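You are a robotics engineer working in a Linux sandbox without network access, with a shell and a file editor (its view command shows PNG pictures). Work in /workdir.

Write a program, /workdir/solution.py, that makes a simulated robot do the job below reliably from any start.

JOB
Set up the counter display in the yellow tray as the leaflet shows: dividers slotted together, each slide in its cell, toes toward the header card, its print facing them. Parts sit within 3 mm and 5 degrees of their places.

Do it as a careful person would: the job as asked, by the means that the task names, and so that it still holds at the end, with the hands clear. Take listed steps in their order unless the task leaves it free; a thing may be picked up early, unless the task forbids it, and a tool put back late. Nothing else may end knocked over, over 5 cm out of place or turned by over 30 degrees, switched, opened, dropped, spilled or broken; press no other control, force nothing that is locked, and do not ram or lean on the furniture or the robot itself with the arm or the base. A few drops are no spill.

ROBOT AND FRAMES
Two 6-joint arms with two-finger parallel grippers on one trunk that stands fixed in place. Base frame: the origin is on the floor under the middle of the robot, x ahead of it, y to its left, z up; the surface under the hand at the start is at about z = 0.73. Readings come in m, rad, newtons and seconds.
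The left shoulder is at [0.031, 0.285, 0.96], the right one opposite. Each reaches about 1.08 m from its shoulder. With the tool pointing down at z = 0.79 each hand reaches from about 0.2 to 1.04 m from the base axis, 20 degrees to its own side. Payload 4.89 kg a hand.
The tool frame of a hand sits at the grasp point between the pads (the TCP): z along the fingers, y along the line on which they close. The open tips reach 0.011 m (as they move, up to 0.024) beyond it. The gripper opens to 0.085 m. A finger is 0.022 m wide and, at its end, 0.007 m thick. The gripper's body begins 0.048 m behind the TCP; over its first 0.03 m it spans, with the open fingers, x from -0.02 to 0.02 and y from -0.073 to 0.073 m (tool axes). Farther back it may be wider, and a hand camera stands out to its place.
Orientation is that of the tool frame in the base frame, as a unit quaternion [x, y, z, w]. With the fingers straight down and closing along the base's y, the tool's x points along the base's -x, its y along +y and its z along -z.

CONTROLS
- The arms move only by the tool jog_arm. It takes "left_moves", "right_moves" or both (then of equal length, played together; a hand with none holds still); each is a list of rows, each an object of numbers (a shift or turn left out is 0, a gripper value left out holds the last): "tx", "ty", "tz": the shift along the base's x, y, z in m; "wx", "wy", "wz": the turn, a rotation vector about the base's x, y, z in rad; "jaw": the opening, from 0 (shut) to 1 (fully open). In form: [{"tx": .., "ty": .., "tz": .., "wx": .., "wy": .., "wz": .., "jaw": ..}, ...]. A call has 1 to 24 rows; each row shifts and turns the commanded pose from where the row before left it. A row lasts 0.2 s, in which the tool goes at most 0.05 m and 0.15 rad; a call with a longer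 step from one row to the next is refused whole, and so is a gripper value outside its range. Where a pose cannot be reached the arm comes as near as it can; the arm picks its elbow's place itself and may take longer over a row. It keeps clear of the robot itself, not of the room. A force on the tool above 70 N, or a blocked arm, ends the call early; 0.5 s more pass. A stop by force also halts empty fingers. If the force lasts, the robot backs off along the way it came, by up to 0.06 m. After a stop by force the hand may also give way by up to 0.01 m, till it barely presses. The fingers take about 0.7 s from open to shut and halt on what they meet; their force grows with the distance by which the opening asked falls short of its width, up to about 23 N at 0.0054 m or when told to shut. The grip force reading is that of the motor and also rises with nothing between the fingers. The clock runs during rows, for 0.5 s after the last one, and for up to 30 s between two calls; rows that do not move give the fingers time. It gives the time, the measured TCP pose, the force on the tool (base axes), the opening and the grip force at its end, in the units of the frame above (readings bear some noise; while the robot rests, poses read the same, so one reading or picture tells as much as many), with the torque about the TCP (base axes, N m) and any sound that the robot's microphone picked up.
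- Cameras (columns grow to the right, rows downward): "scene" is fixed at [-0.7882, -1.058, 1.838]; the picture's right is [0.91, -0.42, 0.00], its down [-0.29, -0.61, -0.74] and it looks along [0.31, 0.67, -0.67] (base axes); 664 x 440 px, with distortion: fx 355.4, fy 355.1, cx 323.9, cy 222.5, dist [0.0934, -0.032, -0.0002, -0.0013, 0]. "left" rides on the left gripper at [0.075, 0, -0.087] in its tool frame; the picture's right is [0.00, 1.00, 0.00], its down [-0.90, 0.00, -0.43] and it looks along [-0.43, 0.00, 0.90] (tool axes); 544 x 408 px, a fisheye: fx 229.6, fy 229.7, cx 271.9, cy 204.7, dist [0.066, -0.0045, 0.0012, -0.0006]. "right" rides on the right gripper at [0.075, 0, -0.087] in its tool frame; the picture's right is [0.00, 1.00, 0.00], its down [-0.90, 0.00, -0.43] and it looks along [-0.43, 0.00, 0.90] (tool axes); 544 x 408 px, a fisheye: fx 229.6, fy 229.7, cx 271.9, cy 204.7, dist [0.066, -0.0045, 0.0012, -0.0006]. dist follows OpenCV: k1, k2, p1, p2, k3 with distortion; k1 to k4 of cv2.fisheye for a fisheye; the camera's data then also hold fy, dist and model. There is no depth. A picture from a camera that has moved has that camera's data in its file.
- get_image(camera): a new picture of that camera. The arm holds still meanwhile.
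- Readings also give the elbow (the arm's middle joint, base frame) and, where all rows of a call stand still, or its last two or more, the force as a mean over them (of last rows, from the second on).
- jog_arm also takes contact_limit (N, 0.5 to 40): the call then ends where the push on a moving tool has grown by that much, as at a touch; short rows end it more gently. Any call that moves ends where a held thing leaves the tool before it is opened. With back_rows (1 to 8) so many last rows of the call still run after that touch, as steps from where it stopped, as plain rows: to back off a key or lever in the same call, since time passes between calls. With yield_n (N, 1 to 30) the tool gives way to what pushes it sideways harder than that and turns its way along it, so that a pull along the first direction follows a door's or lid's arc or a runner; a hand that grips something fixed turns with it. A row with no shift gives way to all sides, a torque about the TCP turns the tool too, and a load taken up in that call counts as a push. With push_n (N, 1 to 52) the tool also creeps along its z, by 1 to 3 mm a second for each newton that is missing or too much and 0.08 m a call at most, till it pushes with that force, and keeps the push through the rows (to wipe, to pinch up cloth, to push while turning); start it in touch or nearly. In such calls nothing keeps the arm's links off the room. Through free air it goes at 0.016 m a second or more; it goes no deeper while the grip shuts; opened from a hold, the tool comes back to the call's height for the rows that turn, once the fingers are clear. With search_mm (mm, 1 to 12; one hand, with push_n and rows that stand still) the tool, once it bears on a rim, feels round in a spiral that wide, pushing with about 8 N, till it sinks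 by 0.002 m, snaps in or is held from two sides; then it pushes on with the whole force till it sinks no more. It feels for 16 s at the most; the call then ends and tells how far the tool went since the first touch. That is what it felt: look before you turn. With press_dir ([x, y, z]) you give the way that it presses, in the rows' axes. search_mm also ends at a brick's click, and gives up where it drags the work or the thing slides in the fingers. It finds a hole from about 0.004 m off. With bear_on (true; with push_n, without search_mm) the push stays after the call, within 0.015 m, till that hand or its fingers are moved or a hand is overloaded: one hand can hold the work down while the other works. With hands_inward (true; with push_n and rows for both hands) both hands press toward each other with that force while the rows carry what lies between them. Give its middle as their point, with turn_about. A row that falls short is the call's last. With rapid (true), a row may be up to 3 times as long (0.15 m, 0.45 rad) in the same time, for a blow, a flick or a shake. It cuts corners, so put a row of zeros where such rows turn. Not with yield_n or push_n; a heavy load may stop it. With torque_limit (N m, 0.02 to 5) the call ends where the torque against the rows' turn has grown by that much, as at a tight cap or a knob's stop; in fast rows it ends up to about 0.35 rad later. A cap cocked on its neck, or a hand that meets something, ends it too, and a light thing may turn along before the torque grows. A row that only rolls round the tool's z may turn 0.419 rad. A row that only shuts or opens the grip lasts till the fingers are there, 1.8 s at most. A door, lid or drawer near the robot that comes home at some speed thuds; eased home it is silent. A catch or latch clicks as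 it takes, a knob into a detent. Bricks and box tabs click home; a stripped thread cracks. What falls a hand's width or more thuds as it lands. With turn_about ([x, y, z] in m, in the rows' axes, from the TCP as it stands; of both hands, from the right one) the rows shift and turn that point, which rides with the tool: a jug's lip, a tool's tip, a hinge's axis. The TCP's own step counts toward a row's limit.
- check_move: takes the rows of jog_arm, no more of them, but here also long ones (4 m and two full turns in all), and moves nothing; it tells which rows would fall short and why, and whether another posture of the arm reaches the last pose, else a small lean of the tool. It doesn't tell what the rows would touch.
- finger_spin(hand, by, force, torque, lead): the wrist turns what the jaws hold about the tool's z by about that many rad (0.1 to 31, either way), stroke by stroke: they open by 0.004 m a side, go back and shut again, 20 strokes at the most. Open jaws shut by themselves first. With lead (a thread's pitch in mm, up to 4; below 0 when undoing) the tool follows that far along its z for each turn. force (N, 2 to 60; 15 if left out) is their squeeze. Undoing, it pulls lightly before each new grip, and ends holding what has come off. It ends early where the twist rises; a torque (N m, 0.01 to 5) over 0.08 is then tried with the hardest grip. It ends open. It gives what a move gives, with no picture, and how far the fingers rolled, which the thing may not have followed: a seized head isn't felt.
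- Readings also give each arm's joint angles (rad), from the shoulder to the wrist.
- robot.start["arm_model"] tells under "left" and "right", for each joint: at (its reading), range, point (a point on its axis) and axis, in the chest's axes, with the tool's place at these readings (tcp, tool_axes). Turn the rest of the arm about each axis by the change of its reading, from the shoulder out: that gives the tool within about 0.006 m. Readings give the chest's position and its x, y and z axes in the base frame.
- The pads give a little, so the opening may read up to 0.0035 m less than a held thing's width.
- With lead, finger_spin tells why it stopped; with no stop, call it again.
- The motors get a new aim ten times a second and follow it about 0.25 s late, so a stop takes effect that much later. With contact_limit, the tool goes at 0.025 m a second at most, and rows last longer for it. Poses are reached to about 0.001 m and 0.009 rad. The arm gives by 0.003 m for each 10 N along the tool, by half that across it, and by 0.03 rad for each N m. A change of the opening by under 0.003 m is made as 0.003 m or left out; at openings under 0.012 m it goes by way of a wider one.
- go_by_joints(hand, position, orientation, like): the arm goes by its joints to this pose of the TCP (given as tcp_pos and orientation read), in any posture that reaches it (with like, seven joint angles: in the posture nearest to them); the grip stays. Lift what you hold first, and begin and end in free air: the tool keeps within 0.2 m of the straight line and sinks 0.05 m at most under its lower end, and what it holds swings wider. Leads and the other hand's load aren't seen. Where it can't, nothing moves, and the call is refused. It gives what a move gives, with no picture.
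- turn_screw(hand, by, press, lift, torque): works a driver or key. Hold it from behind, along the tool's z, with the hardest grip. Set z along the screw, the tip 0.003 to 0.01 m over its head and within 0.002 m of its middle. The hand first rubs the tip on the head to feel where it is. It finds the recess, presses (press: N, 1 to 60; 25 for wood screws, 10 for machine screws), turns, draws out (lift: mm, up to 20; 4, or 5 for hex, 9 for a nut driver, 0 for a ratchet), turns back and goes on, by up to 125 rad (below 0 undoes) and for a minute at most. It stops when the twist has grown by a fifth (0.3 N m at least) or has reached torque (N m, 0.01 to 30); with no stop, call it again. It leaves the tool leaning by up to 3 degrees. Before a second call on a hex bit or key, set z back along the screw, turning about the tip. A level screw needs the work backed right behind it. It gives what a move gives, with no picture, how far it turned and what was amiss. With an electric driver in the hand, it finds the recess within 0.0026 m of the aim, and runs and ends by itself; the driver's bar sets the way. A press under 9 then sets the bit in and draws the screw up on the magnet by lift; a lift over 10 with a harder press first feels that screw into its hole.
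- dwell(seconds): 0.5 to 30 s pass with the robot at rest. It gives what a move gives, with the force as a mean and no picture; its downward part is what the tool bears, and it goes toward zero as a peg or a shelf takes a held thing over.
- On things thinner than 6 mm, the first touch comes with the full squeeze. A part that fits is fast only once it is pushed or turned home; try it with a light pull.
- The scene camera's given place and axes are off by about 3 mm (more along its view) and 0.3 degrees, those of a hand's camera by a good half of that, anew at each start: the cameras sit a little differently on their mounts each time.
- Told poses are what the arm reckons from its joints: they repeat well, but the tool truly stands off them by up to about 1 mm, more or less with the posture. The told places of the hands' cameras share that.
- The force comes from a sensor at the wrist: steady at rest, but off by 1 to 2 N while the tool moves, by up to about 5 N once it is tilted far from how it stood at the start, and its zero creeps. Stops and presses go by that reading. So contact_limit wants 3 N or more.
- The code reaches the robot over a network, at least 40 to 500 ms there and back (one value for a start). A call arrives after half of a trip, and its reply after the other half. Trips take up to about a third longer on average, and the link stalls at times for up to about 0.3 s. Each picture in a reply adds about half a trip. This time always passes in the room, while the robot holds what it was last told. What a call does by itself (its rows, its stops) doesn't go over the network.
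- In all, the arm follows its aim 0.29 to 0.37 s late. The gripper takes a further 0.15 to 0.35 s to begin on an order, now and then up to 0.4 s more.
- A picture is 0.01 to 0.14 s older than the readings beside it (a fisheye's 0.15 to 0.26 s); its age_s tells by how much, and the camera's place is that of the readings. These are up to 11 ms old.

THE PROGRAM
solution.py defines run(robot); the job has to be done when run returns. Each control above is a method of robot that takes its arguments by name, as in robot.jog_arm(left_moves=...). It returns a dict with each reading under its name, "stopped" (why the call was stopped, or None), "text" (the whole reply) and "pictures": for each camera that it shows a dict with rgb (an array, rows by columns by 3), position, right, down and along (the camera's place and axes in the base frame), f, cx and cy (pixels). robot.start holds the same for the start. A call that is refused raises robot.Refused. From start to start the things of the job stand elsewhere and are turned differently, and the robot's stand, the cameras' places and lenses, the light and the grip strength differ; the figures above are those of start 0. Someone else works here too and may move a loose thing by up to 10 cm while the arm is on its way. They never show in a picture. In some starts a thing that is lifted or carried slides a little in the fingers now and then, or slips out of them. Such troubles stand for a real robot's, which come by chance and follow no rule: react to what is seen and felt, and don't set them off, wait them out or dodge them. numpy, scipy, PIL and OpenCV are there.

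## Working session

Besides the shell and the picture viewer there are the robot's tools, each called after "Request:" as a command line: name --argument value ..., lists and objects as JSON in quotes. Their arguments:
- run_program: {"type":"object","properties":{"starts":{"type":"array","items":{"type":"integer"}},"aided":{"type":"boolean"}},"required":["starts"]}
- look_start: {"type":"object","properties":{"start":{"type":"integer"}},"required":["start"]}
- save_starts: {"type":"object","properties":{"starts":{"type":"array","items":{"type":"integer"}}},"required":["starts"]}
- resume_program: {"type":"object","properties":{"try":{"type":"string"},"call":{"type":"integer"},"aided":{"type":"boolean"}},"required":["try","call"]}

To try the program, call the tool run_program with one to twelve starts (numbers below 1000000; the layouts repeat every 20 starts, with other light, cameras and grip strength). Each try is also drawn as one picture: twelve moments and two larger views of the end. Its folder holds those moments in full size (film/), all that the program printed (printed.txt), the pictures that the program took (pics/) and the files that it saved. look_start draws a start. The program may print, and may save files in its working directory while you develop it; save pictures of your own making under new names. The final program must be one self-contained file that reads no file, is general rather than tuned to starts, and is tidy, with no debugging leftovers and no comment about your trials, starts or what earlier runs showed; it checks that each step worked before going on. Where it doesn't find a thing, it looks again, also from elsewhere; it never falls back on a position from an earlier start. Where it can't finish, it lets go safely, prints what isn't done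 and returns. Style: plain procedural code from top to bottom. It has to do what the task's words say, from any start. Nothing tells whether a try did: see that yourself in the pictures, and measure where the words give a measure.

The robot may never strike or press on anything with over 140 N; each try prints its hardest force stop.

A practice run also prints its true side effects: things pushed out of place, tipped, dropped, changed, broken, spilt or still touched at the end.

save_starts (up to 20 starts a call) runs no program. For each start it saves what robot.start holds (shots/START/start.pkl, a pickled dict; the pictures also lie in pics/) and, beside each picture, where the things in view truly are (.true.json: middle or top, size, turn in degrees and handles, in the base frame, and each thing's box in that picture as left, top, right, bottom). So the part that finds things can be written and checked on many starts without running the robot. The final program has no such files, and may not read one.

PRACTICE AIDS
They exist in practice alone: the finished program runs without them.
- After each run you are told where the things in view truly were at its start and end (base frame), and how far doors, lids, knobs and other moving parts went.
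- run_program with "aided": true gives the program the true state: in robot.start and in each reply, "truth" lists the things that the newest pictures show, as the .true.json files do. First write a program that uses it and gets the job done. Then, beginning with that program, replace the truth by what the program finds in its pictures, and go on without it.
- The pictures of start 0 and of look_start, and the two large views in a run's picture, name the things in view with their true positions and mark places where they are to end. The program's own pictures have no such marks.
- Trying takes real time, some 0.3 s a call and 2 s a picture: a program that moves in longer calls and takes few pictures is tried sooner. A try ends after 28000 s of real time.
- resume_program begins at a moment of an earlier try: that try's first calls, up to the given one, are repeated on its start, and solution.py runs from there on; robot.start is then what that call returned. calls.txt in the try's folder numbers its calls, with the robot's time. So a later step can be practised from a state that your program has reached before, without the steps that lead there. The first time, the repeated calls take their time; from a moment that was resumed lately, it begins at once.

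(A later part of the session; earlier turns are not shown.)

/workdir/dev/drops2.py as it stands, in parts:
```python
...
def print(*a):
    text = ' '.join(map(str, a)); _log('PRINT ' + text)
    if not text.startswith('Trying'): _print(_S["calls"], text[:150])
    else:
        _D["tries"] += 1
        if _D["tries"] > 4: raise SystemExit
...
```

```bash
cd /workdir && for s in 602 605 606 607 608 610; do echo == $s; cat runs/040_start$s/printed.txt | cut -c1-160; ls runs/040_start$s/pics | wc -l; done; cat dev/off.py; cat dev/hooks.py
```

```text
== 602
Trying again: the blue slide is not where it was.
Trying again: the tray is not where it was.
Trying again: the tray is not where it was.
Trying again: the tray is not where it was.
Trying again: the tray is not where it was.
Trying again: the tray is not where it was.
Trying again: the card was not seen in the fingers.
Trying again: the card was not seen in the fingers.
Trying again: the left hand did not get to its place (stopped in row 5 (left hand): the held thing left the tool; the commanded pose is now the measured one).
Trying again: the fallen card was not found.
Stopped: the fallen card was not found. Not done: the header card, putting the tray back, the last check.
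306
== 605
Trying again: the right hand did not get to its place (stopped in row 6 (right hand): the held thing left the tool; the commanded pose is now the measured one).
Trying again: the green slide is not where it was.
Trying again: the card was not seen in the fingers.
Trying again: the card was not seen in the fingers.
Trying again: the card was not seen in the fingers.
Trying again: the left hand did not get to its place (stopped in row 6 (left hand): the held thing left the tool; the commanded pose is now the measured one).
Trying again: the fallen card was not found.
Trying again: the fallen card was not found.
Trying again: the fallen card was not found.
Trying again: the tray is not where it was.
424
== 606
Trying again: the right hand did not get to its place (stopped in row 5 (right hand): the held thing left the tool; the commanded pose is now the measured one).
Trying again: the tray is not where it was.
Trying again: the tray is not where it was.
202
== 607
Trying again: the left hand did not get to its place (stopped in row 8 (left hand): the held thing left the tool; the commanded pose is now the measured one).
Trying again: the card is not seated.
Trying again: something else came up with the card.
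Trying again: the tray is not where it was.
Trying again: the tray is not where it was.
Trying again: the tray is not where it was.
Trying again: the left hand did not get to its place (stopped in row 14 (left hand): the held thing left the tool; the commanded pose is now the measured one).
Trying again: the fallen card was not found.
Trying again: the fallen card was not found.
Stopped: the left fingers did not get hold. Not done: the header card, putting the tray back, the last check.
400
== 608
Trying again: the left hand did not get to its place (stopped in row 7 (left hand): the held thing left the tool; the commanded pose is now the measured one).
Trying again: the card was not seen in the fingers.
Trying again: the card was not seen in the fingers.
Trying again: the card was not seen in the fingers.
Trying again: the tray is not where it was.
Trying again: the card was not seen in the fingers.
Trying again: the tray is not where it was.
Trying again: the tray is not where it was.
Trying again: the tray is not where it was.
Trying again: the tray is not where it was.
Stopped: the tray is not where it was. Not done: the header card, putting the tray back, the last check.
272
== 610
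Trying again: the right hand did not get to its place (stopped in row 7 (right hand): the held thing left the tool; the commanded pose is now the measured one).
Trying again: the right fingers did not get hold.
Trying again: the tray is not where it was.
Trying again: the tray is not where it was.
Trying again: the tray is not where it was.
Trying again: the tray is not where it was.
Trying again: the tray is not where it was.
Trying again: the tray is not where it was.
Trying again: the tray is not where it was.
Trying again: the tray is not where it was.
Trying again: the left hand did not get to its place (stopped in row 10 (left hand): the held thing left the tool; the commanded pose is now the measured one).
Stopped: the card was not seen in the fingers. Not done: the header card, putting the tray back, the last check.
304
import sys,glob,json,pickle,os,numpy as np,cv2
exec(''.join(open(f).read() for f in sorted(glob.glob('/workdir/src/*.py'))))
def lp(f):
    if f.endswith('.pkl'): return list(pickle.load(open(f,'rb'))['pictures'].values())[0]
    d=json.load(open(f[:-4]+'.json')); d['rgb']=cv2.imread(f)[:,:,::-1].copy(); return d
def V(f,m=np.zeros(6)): return make_view(lp(f),np.array(m))
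def shot(s,h): return make_view(pickle.load(open(f'/workdir/shots/{s}/start.pkl','rb'))['pictures'][h],np.zeros(6))
def truth(s):
    T={}
    for c in ('scene','left','right'):
        for t in json.load(open(f'/workdir/shots/{s%20}/pics/000_{c}.true.json'))['things']:
            T[(t['name'],tuple(t['centre']))]=t
    return list(T.values())
def u8(rgb): return np.ascontiguousarray(np.clip(rgb*225,0,255).astype(np.uint8))
def save(f,im): cv2.imwrite(f,np.ascontiguousarray((im if im.dtype==np.uint8 else u8(im))[:,:,::-1]))
def ps(f): 
    e=Rotation.from_matrix(f[:3,:3]).as_euler('ZYX',degrees=True)
    return '[%.1f %.1f %.1f] y%.2f p%.2f r%.2f'%(*(f[:3,3]*1000),*e)
def overlay(view,items,sc=3,reach=2):
    im=cv2.resize(u8(view['rgb']),None,fx=sc,fy=sc,interpolation=cv2.INTER_CUBIC)
    for frame,model in items:
        if callable(model): model=model(view,frame)
        q,n,c,s=find_edges(view,frame,model,reach); p=project(view,placed(frame,model[:,0]))
        ok=(np.abs(np.sum((p-q)*n,1))<1)&(c>0.025)
        for a,o,ss in zip(p,ok,s):
            if np.abs(a).max()<2000: cv2.circle(im,tuple(int(round(((x+0.5)*sc-0.5)*16)) for x in a),18,(0,160,0) if o else (255,0,0) if ss else (0,0,255),-1,cv2.LINE_AA,4)
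    return im
def tile(ims,cols):
    H=max(i.shape[0] for i in ims); W=max(i.shape[1] for i in ims)
    ims=[np.pad(i if i.dtype==np.uint8 else u8(i),((0,H-i.shape[0]),(0,W-i.shape[1]),(0,0))) for i in ims]
    while len(ims)%cols: ims.append(np.zeros_like(ims[0]))
    return np.vstack([np.hstack(ims[i:i+cols]) for i in range(0,len(ims),cols)])
np.set_printoptions(precision=4,suppress=True,linewidth=170)
def RV(run,call,first=0):
    """view of a run by the hooks' call number; first = calls replayed before a resume"""
    d=glob.glob('/workdir/runs/%03d_*'%run if isinstance(run,int) else '/workdir/runs/%03d_start%d'%run)[0]; m=pickle.load(open(d+'/v%03d.pkl'%call,'rb'))
    fs=sorted((f for f in glob.glob(d+'/pics/*.png') if not f.split('/')[-1].startswith('000')),key=lambda f:int(f.split('/')[-1].split('_')[0])); vs=sorted(glob.glob(d+'/v*.pkl'),key=lambda f:int(f.split('/')[-1][1:-4]))
    fs=fs[len(fs)-len(vs):]
    v=V(fs[vs.index(d+'/v%03d.pkl'%call)],m['mount']); v['tray']=m['tray']; v['at']=m.get('at'); v['w']=m.get('w'); v['truth']=m.get('truth'); return v
def zoom(v,P,half=(90,60),sc=4):
    q=project(v,P).astype(int); im=np.pad(u8(v['rgb']),((200,200),(200,200),(0,0)))
    return cv2.resize(im[q[1]+200-half[1]:q[1]+200+half[1],q[0]+200-half[0]:q[0]+200+half[0]],None,fx=sc,fy=sc,interpolation=cv2.INTER_CUBIC)


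# ======== development hooks (never part of the final program)
import pickle as _pk, sys as _sys, time as _time
np.set_printoptions(precision=4, suppress=True, linewidth=200)
_S = {"n": 0, "t": 0, "truth": [], "calls": 0, "w": None, "log": None, "known": []}
def _log(text):
    _S["log"].write('%3d %4.0f %s\n' % (_S["calls"], _S["t"], text)); _S["log"].flush()
_print = print
def print(*a):
    _log('PRINT ' + ' '.join(map(str, a))); _print(_S["calls"], *a)
def _ps(f):
    e = Rotation.from_matrix(f[:3, :3]).as_euler('ZYX', degrees=True)
    return '[%.1f %.1f %.1f] y%.1f p%.1f r%.1f' % (*(f[:3, 3] * 1000), *e)
def _pt(f):
    return '[%.1f %.1f %.1f] h%.1f' % (*(f[:3, 3] * 1000), heading(f))
def _who(k=2):
    f = _sys._getframe(k); names = []
    while f is not None and f.f_code.co_name not in ("run", "work"):
        if not f.f_code.co_name.startswith(("_", "<")) and f.f_code.co_name not in ("persist", "move", 'move_card', 'look_from', 'fit_slide'): names.append(f.f_code.co_name)
        f = f.f_back
    return names
class _Robot:
    def __init__(s, r): s.r = r; s.start = r.start; s.Refused = r.Refused
    def __getattr__(s, name):
        def call(**kw):
            _S["calls"] += 1
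            out = getattr(s.r, name)(**kw)
            _S["t"] = out.get("time", _S["t"]); _S["truth"] = out.get("truth", _S["truth"])
            if name == 'jog_arm':
                _S["last"] = out
                for line in out["text"].split('\n'):
                    if any(k in line.lower() for k in ('sound', 'heard', 'thud', 'click')): _log('SOUND ' + line[:200])
            return out
        return call
def _wrap(name, show):
    inner = globals()[name]
    def _outer(*a, **k):
        out = inner(*a, **k); text = show(out, *a, **k)
        if text: _log('%s: %s' % ('<'.join(_who()[:2]), text))
        return out
    globals()[name] = _outer
def _jog(out, w, hand, steps, opening=None, **k):
    _S["w"] = w; L = _S["last"]
    return '%s %s F%s w%.1f g%.1f %s' % (hand[0], _pt(w.at[hand]), L[hand + '_contact_force'], w.width[hand] * 1000, L[hand + '_finger_force'], ('STOP ' + out[:110]) if out else '')
def _look(out, w, hand):
    _pk.dump({"mount": w.mount[hand], "tray": w.tray, "at": dict(w.at), "w": {k: v for k, v in vars(w).items() if k != 'robot'}, "truth": _S["truth"]}, open('v%03d.pkl' % _S["calls"], 'wb')); _S["n"] += 1
    new = [t for t in _S["truth"] if not any(t['name'] == k['name'] and np.linalg.norm(np.subtract(t['centre'], k['centre'])) < 0.0025 and abs(wrapped(t['yaw'] - k['yaw'])) < 2 for k in _S["known"])]
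    _S["known"] += new
    return 'LOOK %s ' % hand + ' '.join('%s%s y%g t%g' % (t['name'][:7], t['centre'], t['yaw'], t['tilt']) for t in new)
def _fit(out, views, frame, model, spread, reaches=None):
    who = _who(3)
    if any(n.startswith('search') or n == 'fit_tray' for n in who): return None
    return 'fit %s sh%.2f' % (_ps(out[0]), out[1]) + (' intray %s' % _ps(inverse(_S["tray"]) @ out[0]) if "tray" in _S and 'see_stand' not in who else '')
def _tray(out, *a, **k):
    if any(n.startswith('search') for n in _who(3)): return None
    _S["tray"] = out[0]
    return 'tray %s sh%.2f' % (_ps(out[0]), out[1])
_wrap('jog', _jog); _wrap('look', _look); _wrap('fit_pose', _fit); _wrap('fit_tray', _tray)
_wrap('fit_mount', lambda out, *a: 'mount %s tray %s sh%.2f' % (out[0] * 1000, _ps(out[1]), out[2]))
for _n in ('search_tray', 'search_stand'): _wrap(_n, lambda out, *a: 'found ' + (_ps(out) if out is not None else 'None'))
_wrap('search_slides', lambda out, v, c: c + ' ' + ' | '.join(map(_ps, out)))
_wrap('word_scores', lambda out, *a: 'WORD L%.2f R%.2f' % (out['left'], out['right']))
_wrap('seated', lambda out, *a: 'SEATED %s' % out)
_move = move
def move(w, hand, *t, **k):
    try: return _move(w, hand, *t, **k)
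    except Trouble:
        _log('MOVE FAILED %s %s wanted %s slack %.3f %s' % (hand, _pt(w.at[hand]), _pt(t[-1]), slack(hand, t[-1]), _S["last"]["text"][:260].replace('\n', ' '))); raise
_persist = persist
_S["step"] = -1
def persist(w, step, *a):
    _S["step"] += 1
    if "_RESUME" in globals():
        n, f = _RESUME
        if _S["step"] < n: return
        if _S["step"] == n:
            vars(w).update(_pk.load(open(f, 'rb'))); note(w, w.robot.start)
            if "_patch" in globals(): _patch(w)
    _pk.dump({k: v for k, v in vars(w).items() if k != 'robot'}, open('w%03d.pkl' % _S["calls"], 'wb'))
    _log('=== %d %s %s' % (_S["step"], step.__name__, a))
    return _persist(w, step, *a)
_run = run
def run(robot):
    t = _time.time(); _S["log"] = open('log.txt', 'w')
    try: (globals().get('_resume') or _run)(_Robot(robot))
    finally: print('END real %.0f s, sim %.0f s, calls %d, looks %d' % (_time.time() - t, _S["t"], _S["calls"], _S["n"]))
_wrap('search_stray', lambda out, *a: 'STRAY ' + (_ps(out) if out is not None else 'None'))
_wrap('search_card', lambda out, v, k, *a: 'CARD ' + (_ps(out[0] @ pose(HIGH[k] / 2 * Z)) + ' sh%.2f' % out[1] if out[0] is not None else 'None'))
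_wrap('see_card', lambda out, w: 'GRIP %s intray %s' % (_ps(w.grip), _ps(inverse(w.tray) @ w.at["left"] @ inverse(w.grip))))
_wrap('right_way_up', lambda out, views, k, c: 'WAYUP kept %s %.3f %.3f' % (out is c, *[np.mean([upside_evidence(v, k, x) for v in views]) for x in (c, c @ pose(HIGH[k] * Z, roll=180))]))
```

```bash
cd /workdir && cat src/b_vision.py src/c_cards.py
```

```text
# ---------------------------------------------------------------- pictures

def make_view(picture, mount):
    """A white-balanced picture with its camera's pose, its overexposed level and a mask of what shows the room."""
    told = np.eye(4)
    told[:3, :3] = np.column_stack([picture["right"], picture["down"], picture["along"]])
    told[:3, :3] = Rotation.from_matrix(told[:3, :3]).as_matrix()
    told[:3, 3] = picture["position"]
    rgb = np.asarray(picture["rgb"], np.float32)
    smooth = cv2.GaussianBlur(rgb, (0, 0), 1.0)
    high, low = smooth.max(2), smooth.min(2)
    bright = np.percentile(high, 90)
    grey = (high - low < 0.2 * high) & (high > 0.5 * bright) & (high < 250)
    white = np.median(smooth[grey], axis=0) if grey.sum() > 500 else np.ones(3, np.float32)
    dark = np.uint8((high < 0.3 * bright) & (high - low < 0.1 * bright))
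    dark = cv2.morphologyEx(dark, cv2.MORPH_OPEN, np.ones((5, 5), np.uint8))
    gain = np.float32(white.mean() / white / bright)
    return {"rgb": rgb * gain, "glare": 255 * gain.min(), "told": told, "pose": told @ step_pose(mount),
            "clear": 1 - cv2.dilate(dark, np.ones((9, 9), np.uint8)),
            "focal": np.array([picture["f"], picture["fy"]]), "centre": np.array([picture["cx"], picture["cy"]]),
            "lens": np.asarray(picture["dist"], float)}


def project(view, points):
    local = (np.asarray(points, float) - view["pose"][:3, 3]) @ view["pose"][:3, :3]
    radius = np.hypot(local[..., 0], local[..., 1]) + 1e-12
    angle = np.arctan2(radius, local[..., 2])
    bent = angle * np.polyval(np.r_[view["lens"][::-1], 1.0], np.minimum(angle, 1.5) ** 2)
    return view["centre"] + view["focal"] * local[..., :2] * (bent / radius)[..., None]


def sample(image, pixels):
    """The image's values at an array of pixels; 0 outside."""
    grid = np.asarray(pixels, np.float32).reshape(len(pixels), -1, 2)
    values = cv2.remap(image, grid, None, cv2.INTER_NEAREST if image.dtype == np.uint8 else cv2.INTER_LINEAR)
    return values.reshape(pixels.shape[:-1] + image.shape[2:])


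def plan_view(view, frame, half_x, half_y, cell):
    """The picture as it falls on the xy plane of a frame (rows along x), its mask, and the points."""
    x, y = np.meshgrid(np.arange(-half_x, half_x + cell / 2, cell), np.arange(-half_y, half_y + cell / 2, cell),
                       indexing="ij")
    points = placed(frame, np.stack([x, y, np.zeros_like(x)], -1))
    pixels = project(view, points)
    return sample(view["rgb"], pixels), sample(view["clear"], pixels) > 0, points


def hue_and_saturation(rgb):
    hsv = cv2.cvtColor(cv2.GaussianBlur(rgb, (0, 0), 0.8), cv2.COLOR_RGB2HSV)
    return hsv[..., 0], hsv[..., 1]


def blobs(mask, least):
    """The connected parts of a mask that have at least so many cells, largest first."""
    count, labels, stats, _ = cv2.connectedComponentsWithStats(mask.astype(np.uint8))
    order = sorted(range(1, count), key=lambda k: -stats[k, cv2.CC_STAT_AREA])
    return [labels == k for k in order if stats[k, cv2.CC_STAT_AREA] >= least]


# ---------------------------------------------------------------- fitting models to edges
# A model is an array of edge points; each has its place, the edge's direction, the direction
# toward its brighter side, and the mix of red, green and blue in which that side is brighter
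# (with the mix ANY, every change of colour counts).

def edge(start, end, toward, mix, spacing=0.006):
    start, end = np.array(start, float), np.array(end, float)
    length = np.linalg.norm(end - start)
    count = max(1, int(length / spacing))
    return np.array([[start + (end - start) * (k + 0.5) / count, (end - start) / length, toward, mix]
                     for k in range(count)], float)


def find_edges(view, frame, model, reach):
    """Searches across each model edge. Gives the pixel found, the normal there, its contrast, and
    whether the place is in sight at all."""
    points = placed(frame, model[:, 0])
    pixels = project(view, points)
    along = project(view, points + 1e-3 * model[:, 1] @ frame[:3, :3].T) - pixels
    along /= np.linalg.norm(along, axis=1, keepdims=True) + 1e-12
    across = along[:, ::-1] * [1, -1]
    toward = project(view, points + 1e-3 * model[:, 2] @ frame[:3, :3].T) - pixels
    across *= np.sign(np.sum(across * toward, axis=1, keepdims=True))
    offsets = np.arange(-reach - 1.5, reach + 1.51, 0.25)
    grid = (pixels[:, None, None] + offsets[:, None, None] * across[:, None, None]
            + np.arange(-2, 3)[:, None] * along[:, None, None])
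    profile = sample(view["rgb"], grid).mean(axis=2)
    change, middle = profile[:, 6:] - profile[:, :-6], offsets[3:-3]
    rise = np.where(model[:, 3].any(axis=1, keepdims=True), np.einsum("nsc,nc->ns", change, model[:, 3]),
                    np.linalg.norm(change, axis=2) / 2)
    peak = np.zeros(rise.shape, bool)
    peak[:, 3:-3] = (rise[:, 3:-3] >= rise[:, 2:-4]) & (rise[:, 3:-3] > rise[:, 4:-2])
    best = np.clip(np.argmax(np.where(peak, rise, 0) / (1 + (middle / reach) ** 2), axis=1), 3, len(middle) - 4)
    rows = np.arange(len(model))
    before, top, after = rise[rows, best - 3], rise[rows, best], rise[rows, best + 3]
    offset = middle[best] + np.clip(0.375 * (after - before) / np.maximum(2 * top - before - after, 1e-6), -0.4, 0.4)
    found = pixels + offset[:, None] * across
    in_sight = sample(view["clear"], pixels[:, None] + np.array([-2.0, 2.0])[:, None] * across[:, None]).all(axis=1)
    return found, across, np.where(peak[rows, best] & in_sight, top, 0), in_sight


def agreement(view, frame, model):
    """The share of a model's visible edge points that lie on an edge in the picture."""
    model = model(view, frame) if callable(model) else model
    found, across, contrast, in_sight = find_edges(view, frame, model, 2)
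    miss = np.sum((project(view, placed(frame, model[:, 0])) - found) * across, axis=1)
    return np.sum((np.abs(miss) < 1.2) & (contrast > 0.025)) / max(in_sight.sum(), 25)


def fit(arrange, spread, reaches):
    """Finds the parameters (zero at first, with this spread) for which the models lie on the pictures' edges.
    arrange(parameters) lists (view, frame, model); a model may be a function of view and frame."""
    spread = np.asarray(spread, float)
    scaled = np.zeros(len(spread))
    for reach in reaches:
        scene = arrange(scaled * spread)
        models = [model(view, frame) if callable(model) else model for view, frame, model in scene]
        finds = [find_edges(view, frame, model, reach) for (view, frame, _), model in zip(scene, models)]
        weight = np.clip((np.concatenate([found[2] for found in finds]) - 0.015) / 0.06, 0, 1)

        def cost(values):
            miss = np.concatenate([np.sum((project(view, placed(frame, model[:, 0])) - found[0]) * found[1], axis=1)
                                   for (view, frame, _), model, found in zip(arrange(values * spread), models, finds)])
            return np.r_[weight * np.sign(miss) * np.sqrt(np.log1p((miss / max(0.4, reach / 5)) ** 2)), values]

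        scaled = least_squares(cost, scaled, max_nfev=25, xtol=1e-5, ftol=1e-5).x
    return scaled * spread


def fit_pose(views, frame, model, spread, reaches=(6, 4, 2, 2)):
    """Fits one model; gives its pose and agreement. The spread holds shifts and turns in its frame; 0 fixes one."""
    spread = np.r_[spread[:3], np.radians(spread[3:])]
    free = np.eye(6)[spread > 0]
    values = fit(lambda v: [(view, frame @ step_pose(v @ free), model) for view in views], spread[spread > 0], reaches)
    frame = frame @ step_pose(values @ free)
    return frame, np.mean([agreement(view, frame, model) for view in views])


def best_of(fits):
    return max(fits, key=lambda found: found[1], default=(None, 0))


def flat(shift, turn):
    """The spread of a thing that lies on a level surface."""
    return np.array([shift, shift, 0, 0, 0, turn])


# ---------------------------------------------------------------- the tray

def tray_model(view, frame):
    """The tray's outline as a camera sees it, and the inner edges of its rim."""
    x, y, _ = placed(inverse(frame), view["pose"][:3, 3])
    inner_y, inner_front, inner_back = TRAY_Y - WALL - LINER, WALL + LINER - TRAY_X, TRAY_X - WALL - 2 * LINER
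    edges = [edge((TRAY_X - WALL, -0.134, BACK_RIM), (TRAY_X - WALL, 0.134, BACK_RIM), X, LIGHT)]
    for side in (1, -1):
        z = 0.0007 if side * y > TRAY_Y else RIM
        edges.append(edge((-0.148, side * TRAY_Y, z), (0.135, side * TRAY_Y, z), -side * Y, YELLOW))
        z = 0.0007 if side * x > TRAY_X else BACK_RIM if side > 0 else RIM
        edges.append(edge((side * TRAY_X, -0.134, z), (side * TRAY_X, 0.134, z), -side * X, YELLOW))
        for a, b in ((-0.142, -0.012), (0.008, 0.138)):
            edges.append(edge((a, side * inner_y, RIM), (b, side * inner_y, RIM), side * Y, LIGHT))
        for a, b in ((0.01 * side, 0.058 * side), (0.076 * side, 0.128 * side)):
            edges.append(edge((inner_front, a, RIM), (inner_front, b, RIM), -X, LIGHT))
            edges.append(edge((inner_back, a, RIM), (inner_back, b, RIM), X, LIGHT))
    return np.concatenate(edges)


def fit_tray(view, guess, reaches=(6, 4, 2, 2)):
    """The tray's pose near a guess, and the lesser agreement of its lengthwise and its crosswise edges."""
    tray, _ = fit_pose([view], guess, tray_model, flat(0.01, 3), reaches)
    model = tray_model(view, tray)
    lengthwise = np.abs(model[:, 1, 0]) > 0.5
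    return tray, min(agreement(view, tray, model[lengthwise]), agreement(view, tray, model[~lengthwise]))


def search_tray(view):
    """The tray's pose from a picture that shows all or most of it, or None."""
    cell = 0.003
    rgb, clear, points = plan_view(view, pose((0.7, 0.0, TABLE + RIM)), 0.45, 0.6, cell)
    hue, saturation = hue_and_saturation(rgb)
    yellow = ((hue > 39) & (hue < 68) & (saturation > 0.3) & clear).astype(np.uint8)
    yellow = cv2.morphologyEx(yellow, cv2.MORPH_CLOSE, np.ones((7, 7), np.uint8))
    for blob in blobs(yellow, 0.02 / cell ** 2)[:1]:
        middle, _, angle = cv2.minAreaRect(points[blob][:, :2].astype(np.float32))
        fits = [fit_tray(view, pose((*middle, TABLE), angle + turn), (14, 8, 4, 2)) for turn in (0, 90, 180, 270)]
        tray, share = best_of(fits)
        if share > 0.55:
            return tray
    return None


def fit_mount(views, tray):
    """How a camera really sits on its hand, from pictures of the tray taken with the hand turned about."""
    def arrange(values):
        frame = tray @ pose((values[0], values[1], 0), values[2])
        return [(dict(view, pose=view["told"] @ step_pose(values[3:])), frame, tray_model) for view in views]

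    values = fit(arrange, [0.01, 0.01, 3] + [0.002] * 3 + [0.003] * 3, (12, 8, 4, 2, 2))
    return values[3:], arrange(values)[0][1], min(agreement(*part) for part in arrange(values))


# ---------------------------------------------------------------- the cards and their stand

def top_model(half, y=0.0, z=DIVIDER_HIGH):
    """The white upper edge of a divider."""
    return np.concatenate([edge((-half, y + side * CARD / 2, z), (half, y + side * CARD / 2, z), -side * Y, WHITE)
                           for side in (1, -1)])


def print_model():
    """The border of the blue field in the header card's print; its lower edge is a wave."""
    y, half, top = -CARD / 2, 0.129, 0.1307
    wave = [(x, y, 0.0524 + 0.0054 * np.cos((x - 0.0222) / 0.0137)) for x in np.linspace(-0.125, 0.125, 51)]
    edges = [edge(a, b, -Z, YELLOW) for a, b in zip(wave, wave[1:])]
    edges += [edge((side * half, y, 0.06), (side * half, y, top - 0.003), side * X, BROWN, 0.003) for side in (1, -1)]
    return np.concatenate([*edges, edge((0.004 - half, y, top), (half - 0.004, y, top), Z, BROWN)])


def card_model(kind):
    """The outline that a card and its slots, or its print, show to a camera."""
    half, high = LENGTH[kind] / 2, HIGH[kind]

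    def outline(view, frame):
        camera = placed(inverse(frame), view["pose"][:3, 3])
        if kind == "header" and camera[1] < -0.04:
            return print_model()
        near = np.sign(camera[1]) * CARD / 2
        edges = []
        for z, out in ((0, -1), (high, 1)):
            y = -near if (camera[2] - z) * out > 0 else near
            edges.append(edge((0.004 - half, y, z), (half - 0.004, y, z), -out * Z, ANY))
        for end in (half, -half):
            y = -near if (camera[0] - end) * end > 0 else near
            edges.append(edge((end, y, 0.003), (end, y, high - 0.003), -X * np.sign(end), ANY, 0.003))
        low, top = NOTCH_Z[kind] - 0.0055, NOTCH_Z[kind] + 0.0055
        for slot in NOTCHES[kind]:
            for side in (1, -1):
                x = slot + side * SLOT / 2
                y = -near if (camera[0] - x) * side < 0 else near
                edges.append(edge((x, y, low), (x, y, top), -side * X, OFF_WHITE, 0.002))
        return np.concatenate(edges)

    return outline


def stand_model(slots):
    """The stand with dividers in these slots."""
    tops = [top_model(0.1, y, STAND_BASE + DIVIDER_HIGH) for y in slots]

    def outline(view, frame):
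        x, y, z = placed(inverse(frame), view["pose"][:3, 3])
        low = 0 if y < -STAND_Y else STAND_BASE
        edges = [edge((-0.08, -STAND_Y, low), (0.08, -STAND_Y, low), Y, BROWN, 0.004)]
        for side in (1, -1):
            out, high = max(STAND_END, key=lambda corner: (corner[0] - side * x) / (z - corner[1]))
            edges += [edge((side * out, slot + 0.01, high), (side * out, slot + 0.028, high), -side * X, BROWN, 0.003)
                      for slot in STAND_SLOTS]
        return np.concatenate(edges + tops)

    return outline


def print_colour(rgb):
    """Where a picture has the dark blue of the header card's print."""
    hue, saturation = hue_and_saturation(rgb)
    return (hue > 205) & (hue < 245) & (saturation > 0.3) & (rgb[..., 1] < 0.5)


def shows_print(view, header):
    """Whether the print of the header card is seen at this place."""
    rgb, clear, _ = plan_view(view, header @ pose((0, 0, 0.09), roll=90), 0.12, 0.025, 0.002)
    in_front = placed(inverse(header), view["pose"][:3, 3])[1] < 0
    return in_front and np.sum(print_colour(rgb) & clear) > 0.3 * max(clear.sum(), 600)


def in_stand(slot):
    return pose((0, slot, STAND_BASE))


def search_stand(view, slots):
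    """The pose of the stand, with the header card and with dividers in these slots, or None."""
    cell, size = 0.004, 81
    below = view["pose"][:2, 3] + 0.2 * view["pose"][:2, 2]
    rgb, clear, points = plan_view(view, pose((*below, TABLE + STAND_BASE + DIVIDER_HIGH)), 0.4, 0.4, cell)
    hue, saturation = hue_and_saturation(plan_view(view, pose((*below, TABLE + STAND_RAIL)), 0.4, 0.4, cell)[0])
    brown = np.float32((hue > 15) & (hue < 42) & (saturation > 0.25) & (saturation < 0.7) & clear)
    ridge = cv2.morphologyEx(rgb[..., 2], cv2.MORPH_TOPHAT, np.ones((5, 5), np.uint8))
    ridge = cv2.GaussianBlur(np.clip(ridge / 0.2, 0, 1) * cv2.dilate(brown, np.ones((7, 7), np.uint8)), (0, 0), 0.8)
    x, y = (np.indices((size, size)) - size // 2) * cell
    guesses = []
    for yaw in range(0, 180, 4):
        along, across, _ = np.moveaxis(placed(pose(yaw=-yaw), np.dstack([x, y, 0 * x])), -1, 0)
        inside = (np.abs(along) < STAND_X) & (np.abs(across) < 0.085)
        around = (np.abs(along) < 0.13) & (np.abs(across) < 0.11) & ~inside
        filled = cv2.filter2D(brown, -1, np.float32(inside / inside.sum() - 0.5 * around / around.sum()))
        for turn in (1, -1):
            lines = (np.abs(along) < 0.09) & (np.abs(turn * across[..., None] - slots) < cell * 0.7).any(axis=-1)
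            score = filled + cv2.filter2D(ridge, -1, np.float32(lines / max(lines.sum(), 1)))
            best = np.unravel_index(np.argmax(score), score.shape)
            guesses.append((score[best], yaw + 90 - 90 * turn, *points[best][:2]))
    starts = [pose((x, y, TABLE), yaw) @ pose(slip * Y) for _, yaw, x, y in sorted(guesses)
              for slip in (0, 0.015, -0.038, 0.038)]
    starts = [start for start in starts if shows_print(view, start @ in_stand(HEADER_SLOT))][-40:]
    frame, share = best_of(fit_pose([view], start, stand_model(slots), flat(0.015, 4), (10, 6, 3, 2))
                           for start in starts)
    return frame if share > 0.65 else None


def notch_depth(view, card):
    """How much darker a divider's upper edge is where the three-slot one has its outer slots."""
    spots = np.array([[(side * CELL_Y + x, 0, DIVIDER_HIGH) for x in (-0.018, -0.001, 0.001, 0.018)]
                      for side in (1, -1)])
    white = sample(view["rgb"], project(view, placed(card, spots)))[..., 2]
    return np.mean(white[:, [0, 3]]) - np.mean(white[:, [1, 2]])


def seated(view, kind, place):
    """Whether a card is seen standing at this place, at its full depth."""
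    if kind == "header":
        card, share = fit_pose([view], place, card_model(kind), [0.002, 0, 0.005, 1, 2, 0])
        return share > 0.6 and np.abs(card - place)[:3, 3].max() < 0.003 and abs(card[2, 0]) < 0.02
    far = -np.sign(placed(inverse(place), view["pose"][:3, 3])[1]) * CARD / 2
    lifts = np.arange(-20, 21) * 0.0005
    for side in (1, -1):
        spots = [[(side * x, far, DIVIDER_HIGH + lift) for x in np.linspace(0.02, 0.11, 30)] for lift in lifts]
        rgb = sample(view["rgb"], project(view, placed(place, spots)))
        yellow = np.median(rgb @ YELLOW / (rgb @ LIGHT + 0.01), axis=1)
        rise = yellow[8:] - yellow[:-8]
        if rise.max() < 0.15 or not -0.002 < lifts[4 + np.argmax(rise)] < 0.004:
            return False
    return True


def upside_evidence(view, kind, card):
    """How clearly a picture shows the card's slots, or its print, where this pose has them."""
    toward = placed(inverse(card), view["pose"][:3, 3]) - HIGH[kind] / 2 * Z
    square_on = toward[1] / np.linalg.norm(toward)
    if kind == "header":
        rgb = plan_view(view, card @ pose(HIGH[kind] / 2 * Z, roll=90), 0.12, 0.06, 0.002)[0]
        return square_on * (0.15 - print_colour(rgb).mean())
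    x, z = np.meshgrid(np.arange(-10, 11) * 0.001, NOTCH_Z[kind] + np.arange(-4, 5) * 0.001)
    depths = []
    for notch in NOTCHES[kind]:
        spots = np.dstack([notch + x, 0 * x + np.sign(square_on) * CARD / 2, z])
        row = sample(view["rgb"], project(view, placed(card, spots))).mean(axis=0)
        depths.append(np.linalg.norm(row[7:-7] - (row[1:8] + row[13:-1]) / 2, axis=1).max())
    return abs(square_on) * np.mean(depths)


def right_way_up(views, kind, card):
    """The card's pose, turned over about its length if the pictures say so. In doubt its upper edge is the top."""
    return max((card, card @ pose(HIGH[kind] * Z, roll=180)),
               key=lambda way: 0.02 * way[2, 2] + np.mean([upside_evidence(view, kind, way) for view in views]))


def card_masks(view, kind):
    """How near each pixel is to an edge, and whether it has a colour of this card's faces.
    The header card falls among the slides, so edges count more beside a broad patch of its colours."""
    smooth = np.uint8(np.clip(200 * cv2.GaussianBlur(view["rgb"], (0, 0), 0.8), 0, 255))
    edges = np.exp(-cv2.distanceTransform(255 - cv2.Canny(smooth, 18, 36), cv2.DIST_L2, 3) ** 2 / 4)
    hue, saturation = hue_and_saturation(view["rgb"])
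    warm = (hue > 22) & (hue < 44)
    face = (saturation < 0.2) | warm & (saturation < 0.45)
    if kind == "header":
        face = print_colour(view["rgb"]) | warm & (saturation > 0.2) & (saturation < 0.62)
        broad = cv2.erode(np.uint8(face), np.ones((7, 7), np.uint8))
        edges *= 0.5 + 0.5 * cv2.dilate(broad, np.ones((19, 19), np.uint8))
    return np.float32(np.dstack([edges, face]) * view["clear"][..., None])


def search_card(views, kind, near, others):
    """The pose and agreement of a fallen card that lies, however rolled, roughly along the x of a frame on the table.
    Straight lines that all pictures show are tried as one of its long edges. The other cards are passed over."""
    masks = [card_masks(view, kind) for view in views]

    def shown(points):
        return np.mean([sample(mask, project(view, points)) for view, mask in zip(views, masks)], axis=0)

    def edge_points(x):
        y, z = np.meshgrid(np.arange(-0.22, 0.22, 0.001), np.arange(0, 0.16, 0.001))
        points = placed(near, np.dstack([0 * y + x, y, z]))
        score = cv2.GaussianBlur(shown(points)[..., 0], (0, 0), 0.8)
        peak = score == cv2.dilate(score, np.ones((7, 5), np.uint8))
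        return points[peak][np.argsort(-score[peak])[:90]]

    ends = [np.concatenate([edge_points(side * x) for x in (0.05, 0.09)]) for side in (-1, 1)]
    starts, stops = np.repeat(ends[0], len(ends[1]), axis=0), np.tile(ends[1], (len(ends[0]), 1))
    ways = (stops - starts) / np.linalg.norm(stops - starts, axis=1, keepdims=True)
    middles = starts + ways * np.sum((near[:3, 3] - starts) * ways, axis=1, keepdims=True)
    middles, ways = middles[ways @ near[:3, 0] > 0.8], ways[ways @ near[:3, 0] > 0.8]
    lines = middles[:, None] + np.linspace(-0.11, 0.11, 15)[:, None] * ways[:, None]
    score = shown(lines)[..., 0].mean(axis=1)
    guesses = []
    for _ in range(60):
        best = np.argmax(score)
        score[np.abs(lines - lines[best]).max(axis=(1, 2)) < 0.005] = 0
        yaw, pitch = np.degrees([np.arctan2(ways[best, 1], ways[best, 0]), -np.arcsin(ways[best, 2])])
        frames = [pose(middles[best], yaw, pitch, roll) for roll in np.arange(0, 360, 0.1 / HIGH[kind])]
        frames = [frame for frame in frames if placed(frame, HIGH[kind] * Z)[2] > TABLE - 0.005]
        spots = [(x, 0, part * HIGH[kind]) for part in (0, 1, 0.3, 0.7) for x in np.linspace(-0.24, 0.24, 81)]
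        seen = shown(np.array([placed(frame, spots) for frame in frames])).reshape(len(frames), 4, 81, 2)
        along = seen[:, :2, :, 0].sum(axis=1) + (seen[:, 2:, :, 1] - seen[:, 2:, :, 0] / 2).sum(axis=1)
        total = cv2.blur(along, (int(LENGTH[kind] / 0.006) | 1, 1), borderType=cv2.BORDER_CONSTANT)
        roll, x = np.unravel_index(np.argmax(total), total.shape)
        guesses.append((total[roll, x], frames[roll] @ pose(spots[x])))

    def borrowed(card):
        """How many of a card's long edges are those of other cards, or the shadows at their feet."""
        rims = placed(card, [[(x, 0, z) for x in (-0.1, 0.1)] for z in (0, HIGH[kind])])
        _, y, z = np.moveaxis([placed(inverse(other), rims) for _, other in others], -1, 0)
        tops = np.array([HIGH[other] + 0.004 for other, _ in others])[:, None, None]
        return np.sum(np.any(np.all((np.abs(y) < np.where(z < 0.01, 0.016, 0.006)) & (z < tops), axis=2), axis=0))

    guesses = [card for _, card in sorted(guesses, key=lambda guess: -guess[0]) if borrowed(card) < 2]
    spread = [0.01, 0.003, 0.003, 6, 1, 1]
    fits = [fit_pose(views, right_way_up(views, kind, card), card_model(kind), spread, (8, 4, 3, 2))
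            for card in guesses[:8]]
    return best_of((card, share - 0.2 * borrowed(card) ** 2) for card, share in fits)
```

```bash
cd /workdir && tail -60 runs/040_start610/calls.txt | cut -c1-170; ls runs/040_start610/pics | tail -50 | tr '\n' ' '
```

```text
539 1341.6 s jog_arm
540 1343.6 s jog_arm
541 1345.6 s jog_arm
542 1347.6 s jog_arm
543 1350.0 s jog_arm
544 1353.8 s jog_arm
545 1355.8 s jog_arm
546 1358.0 s jog_arm
547 1360.0 s jog_arm
548 1364.5 s jog_arm
549 1368.3 s jog_arm
550 1374.1 s jog_arm
551 1374.2 s get_image
552 1377.1 s jog_arm
553 1377.2 s get_image
554 1379.0 s jog_arm
555 1381.8 s jog_arm
556 1384.5 s jog_arm
557 1386.1 s jog_arm
558 1387.7 s jog_arm
559 1389.5 s jog_arm
560 1391.3 s jog_arm
561 1393.5 s jog_arm
562 1393.5 s get_image
563 1397.0 s jog_arm
564 1397.1 s get_image
565 1399.5 s jog_arm
566 1402.5 s jog_arm
567 1405.3 s jog_arm
568 1406.9 s jog_arm
569 1408.3 s jog_arm
570 1410.3 s jog_arm
571 1412.1 s jog_arm
572 1414.3 s jog_arm
573 1414.4 s get_image
574 1417.5 s jog_arm
575 1417.6 s get_image
576 1419.4 s jog_arm
577 1422.2 s jog_arm
578 1425.1 s jog_arm
579 1426.7 s jog_arm
580 1428.2 s jog_arm
581 1430.2 s jog_arm
582 1432.0 s jog_arm
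583 1434.0 s jog_arm
584 1434.1 s get_image
585 1439.9 s jog_arm
586 1441.5 s jog_arm
587 1445.5 s jog_arm
588 1449.1 s jog_arm
589 1451.1 s jog_arm
590 1451.2 s get_image
591 1456.3 s jog_arm
592 1456.4 s get_image
593 1462.8 s jog_arm
594 1465.1 s jog_arm
595 1468.7 s jog_arm
596 1470.7 s jog_arm
597 1472.4 s jog_arm
598 1476.6 s jog_arm
519_right.json 519_right.png 521_right.json 521_right.png 531_right.json 531_right.png 533_right.json 533_right.png 542_right.json 542_right.png 544_right.json 544_right.png 553_right.json 553_right.png 555_right.json 555_right.png 565_right.json 565_right.png 572_left.json 572_left.png 575_left.json 575_left.png 577_left.json 577_left.png 579_left.json 579_left.png 581_left.json 581_left.png 583_left.json 583_left.png 594_right.json 594_right.png 612_right.json 612_right.png 614_right.json 614_right.png 623_right.json 623_right.png 625_right.json 625_right.png 634_right.json 634_right.png 636_right.json 636_right.png 645_right.json 645_right.png 652_left.json 652_left.png 654_right.json 654_right.png 
```

```bash
cd /workdir && ls runs/040_start610/pics/*.png | sed 's/.*\///' | tr '\n' ' '; cat > dev/sheet.py <<'E'
import sys,glob,cv2,numpy as np
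d,a,b=sys.argv[1],int(sys.argv[2]),int(sys.argv[3]); cols=int(sys.argv[4]) if len(sys.argv)>4 else 4; sc=float(sys.argv[5]) if len(sys.argv)>5 else 0.8
fs=sorted((f for f in glob.glob('/workdir/runs/'+d+'/pics/*.png')),key=lambda f:int(f.split('/')[-1].split('_')[0]))
fs=[f for f in fs if a<=int(f.split('/')[-1].split('_')[0])<=b]
ims=[]
for f in fs:
    im=cv2.resize(cv2.imread(f),(int(544*sc),int(408*sc))); cv2.putText(im,f.split('/')[-1][:-4],(4,16),0,0.55,(0,0,255),2); ims.append(im)
while len(ims)%cols: ims.append(np.zeros_like(ims[0]))
cv2.imwrite('/tmp/sheet.png',np.vstack([np.hstack(ims[i:i+cols]) for i in range(0,len(ims),cols)]))
print(len(fs))
E
python3 dev/sheet.py 040_start610 385 470
```

```text
000_left.png 000_right.png 000_scene.png 004_right.png 006_right.png 009_right.png 012_right.png 015_right.png 019_left.png 022_left.png 025_left.png 027_left.png 031_left.png 043_left.png 046_left.png 049_left.png 051_left.png 061_left.png 064_right.png 074_right.png 079_left.png 082_left.png 084_left.png 094_left.png 096_right.png 105_right.png 109_left.png 112_left.png 114_left.png 123_left.png 125_right.png 138_right.png 142_left.png 144_left.png 146_left.png 155_left.png 158_right.png 166_right.png 171_right.png 173_right.png 181_left.png 185_right.png 187_right.png 189_right.png 193_right.png 195_right.png 200_right.png 208_right.png 210_right.png 212_right.png 218_right.png 226_right.png 228_right.png 231_right.png 238_right.png 245_right.png 247_right.png 251_right.png 254_right.png 259_right.png 267_right.png 269_right.png 272_right.png 279_right.png 286_right.png 288_right.png 292_right.png 295_right.png 300_right.png 308_right.png 310_right.png 312_right.png 321_left.png 324_right.png 326_right.png 328_right.png 331_right.png 334_right.png 339_right.png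 346_right.png 348_right.png 350_right.png 356_right.png 363_right.png 365_right.png 367_right.png 372_left.png 374_left.png 376_left.png 384_left.png 386_right.png 391_right.png 394_right.png 396_right.png 402_left.png 404_right.png 409_right.png 412_right.png 414_right.png 420_left.png 422_right.png 427_right.png 430_right.png 432_right.png 438_left.png 440_right.png 445_right.png 448_right.png 450_right.png 456_left.png 458_right.png 463_right.png 466_right.png 468_right.png 474_left.png 476_right.png 481_right.png 484_right.png 486_right.png 492_left.png 494_right.png 498_right.png 502_right.png 504_right.png 510_left.png 512_right.png 516_right.png 519_right.png 521_right.png 531_right.png 533_right.png 542_right.png 544_right.png 553_right.png 555_right.png 565_right.png 572_left.png 575_left.png 577_left.png 579_left.png 581_left.png 583_left.png 594_right.png 612_right.png 614_right.png 623_right.png 625_right.png 634_right.png 636_right.png 645_right.png 652_left.png 654_right.png 24
```

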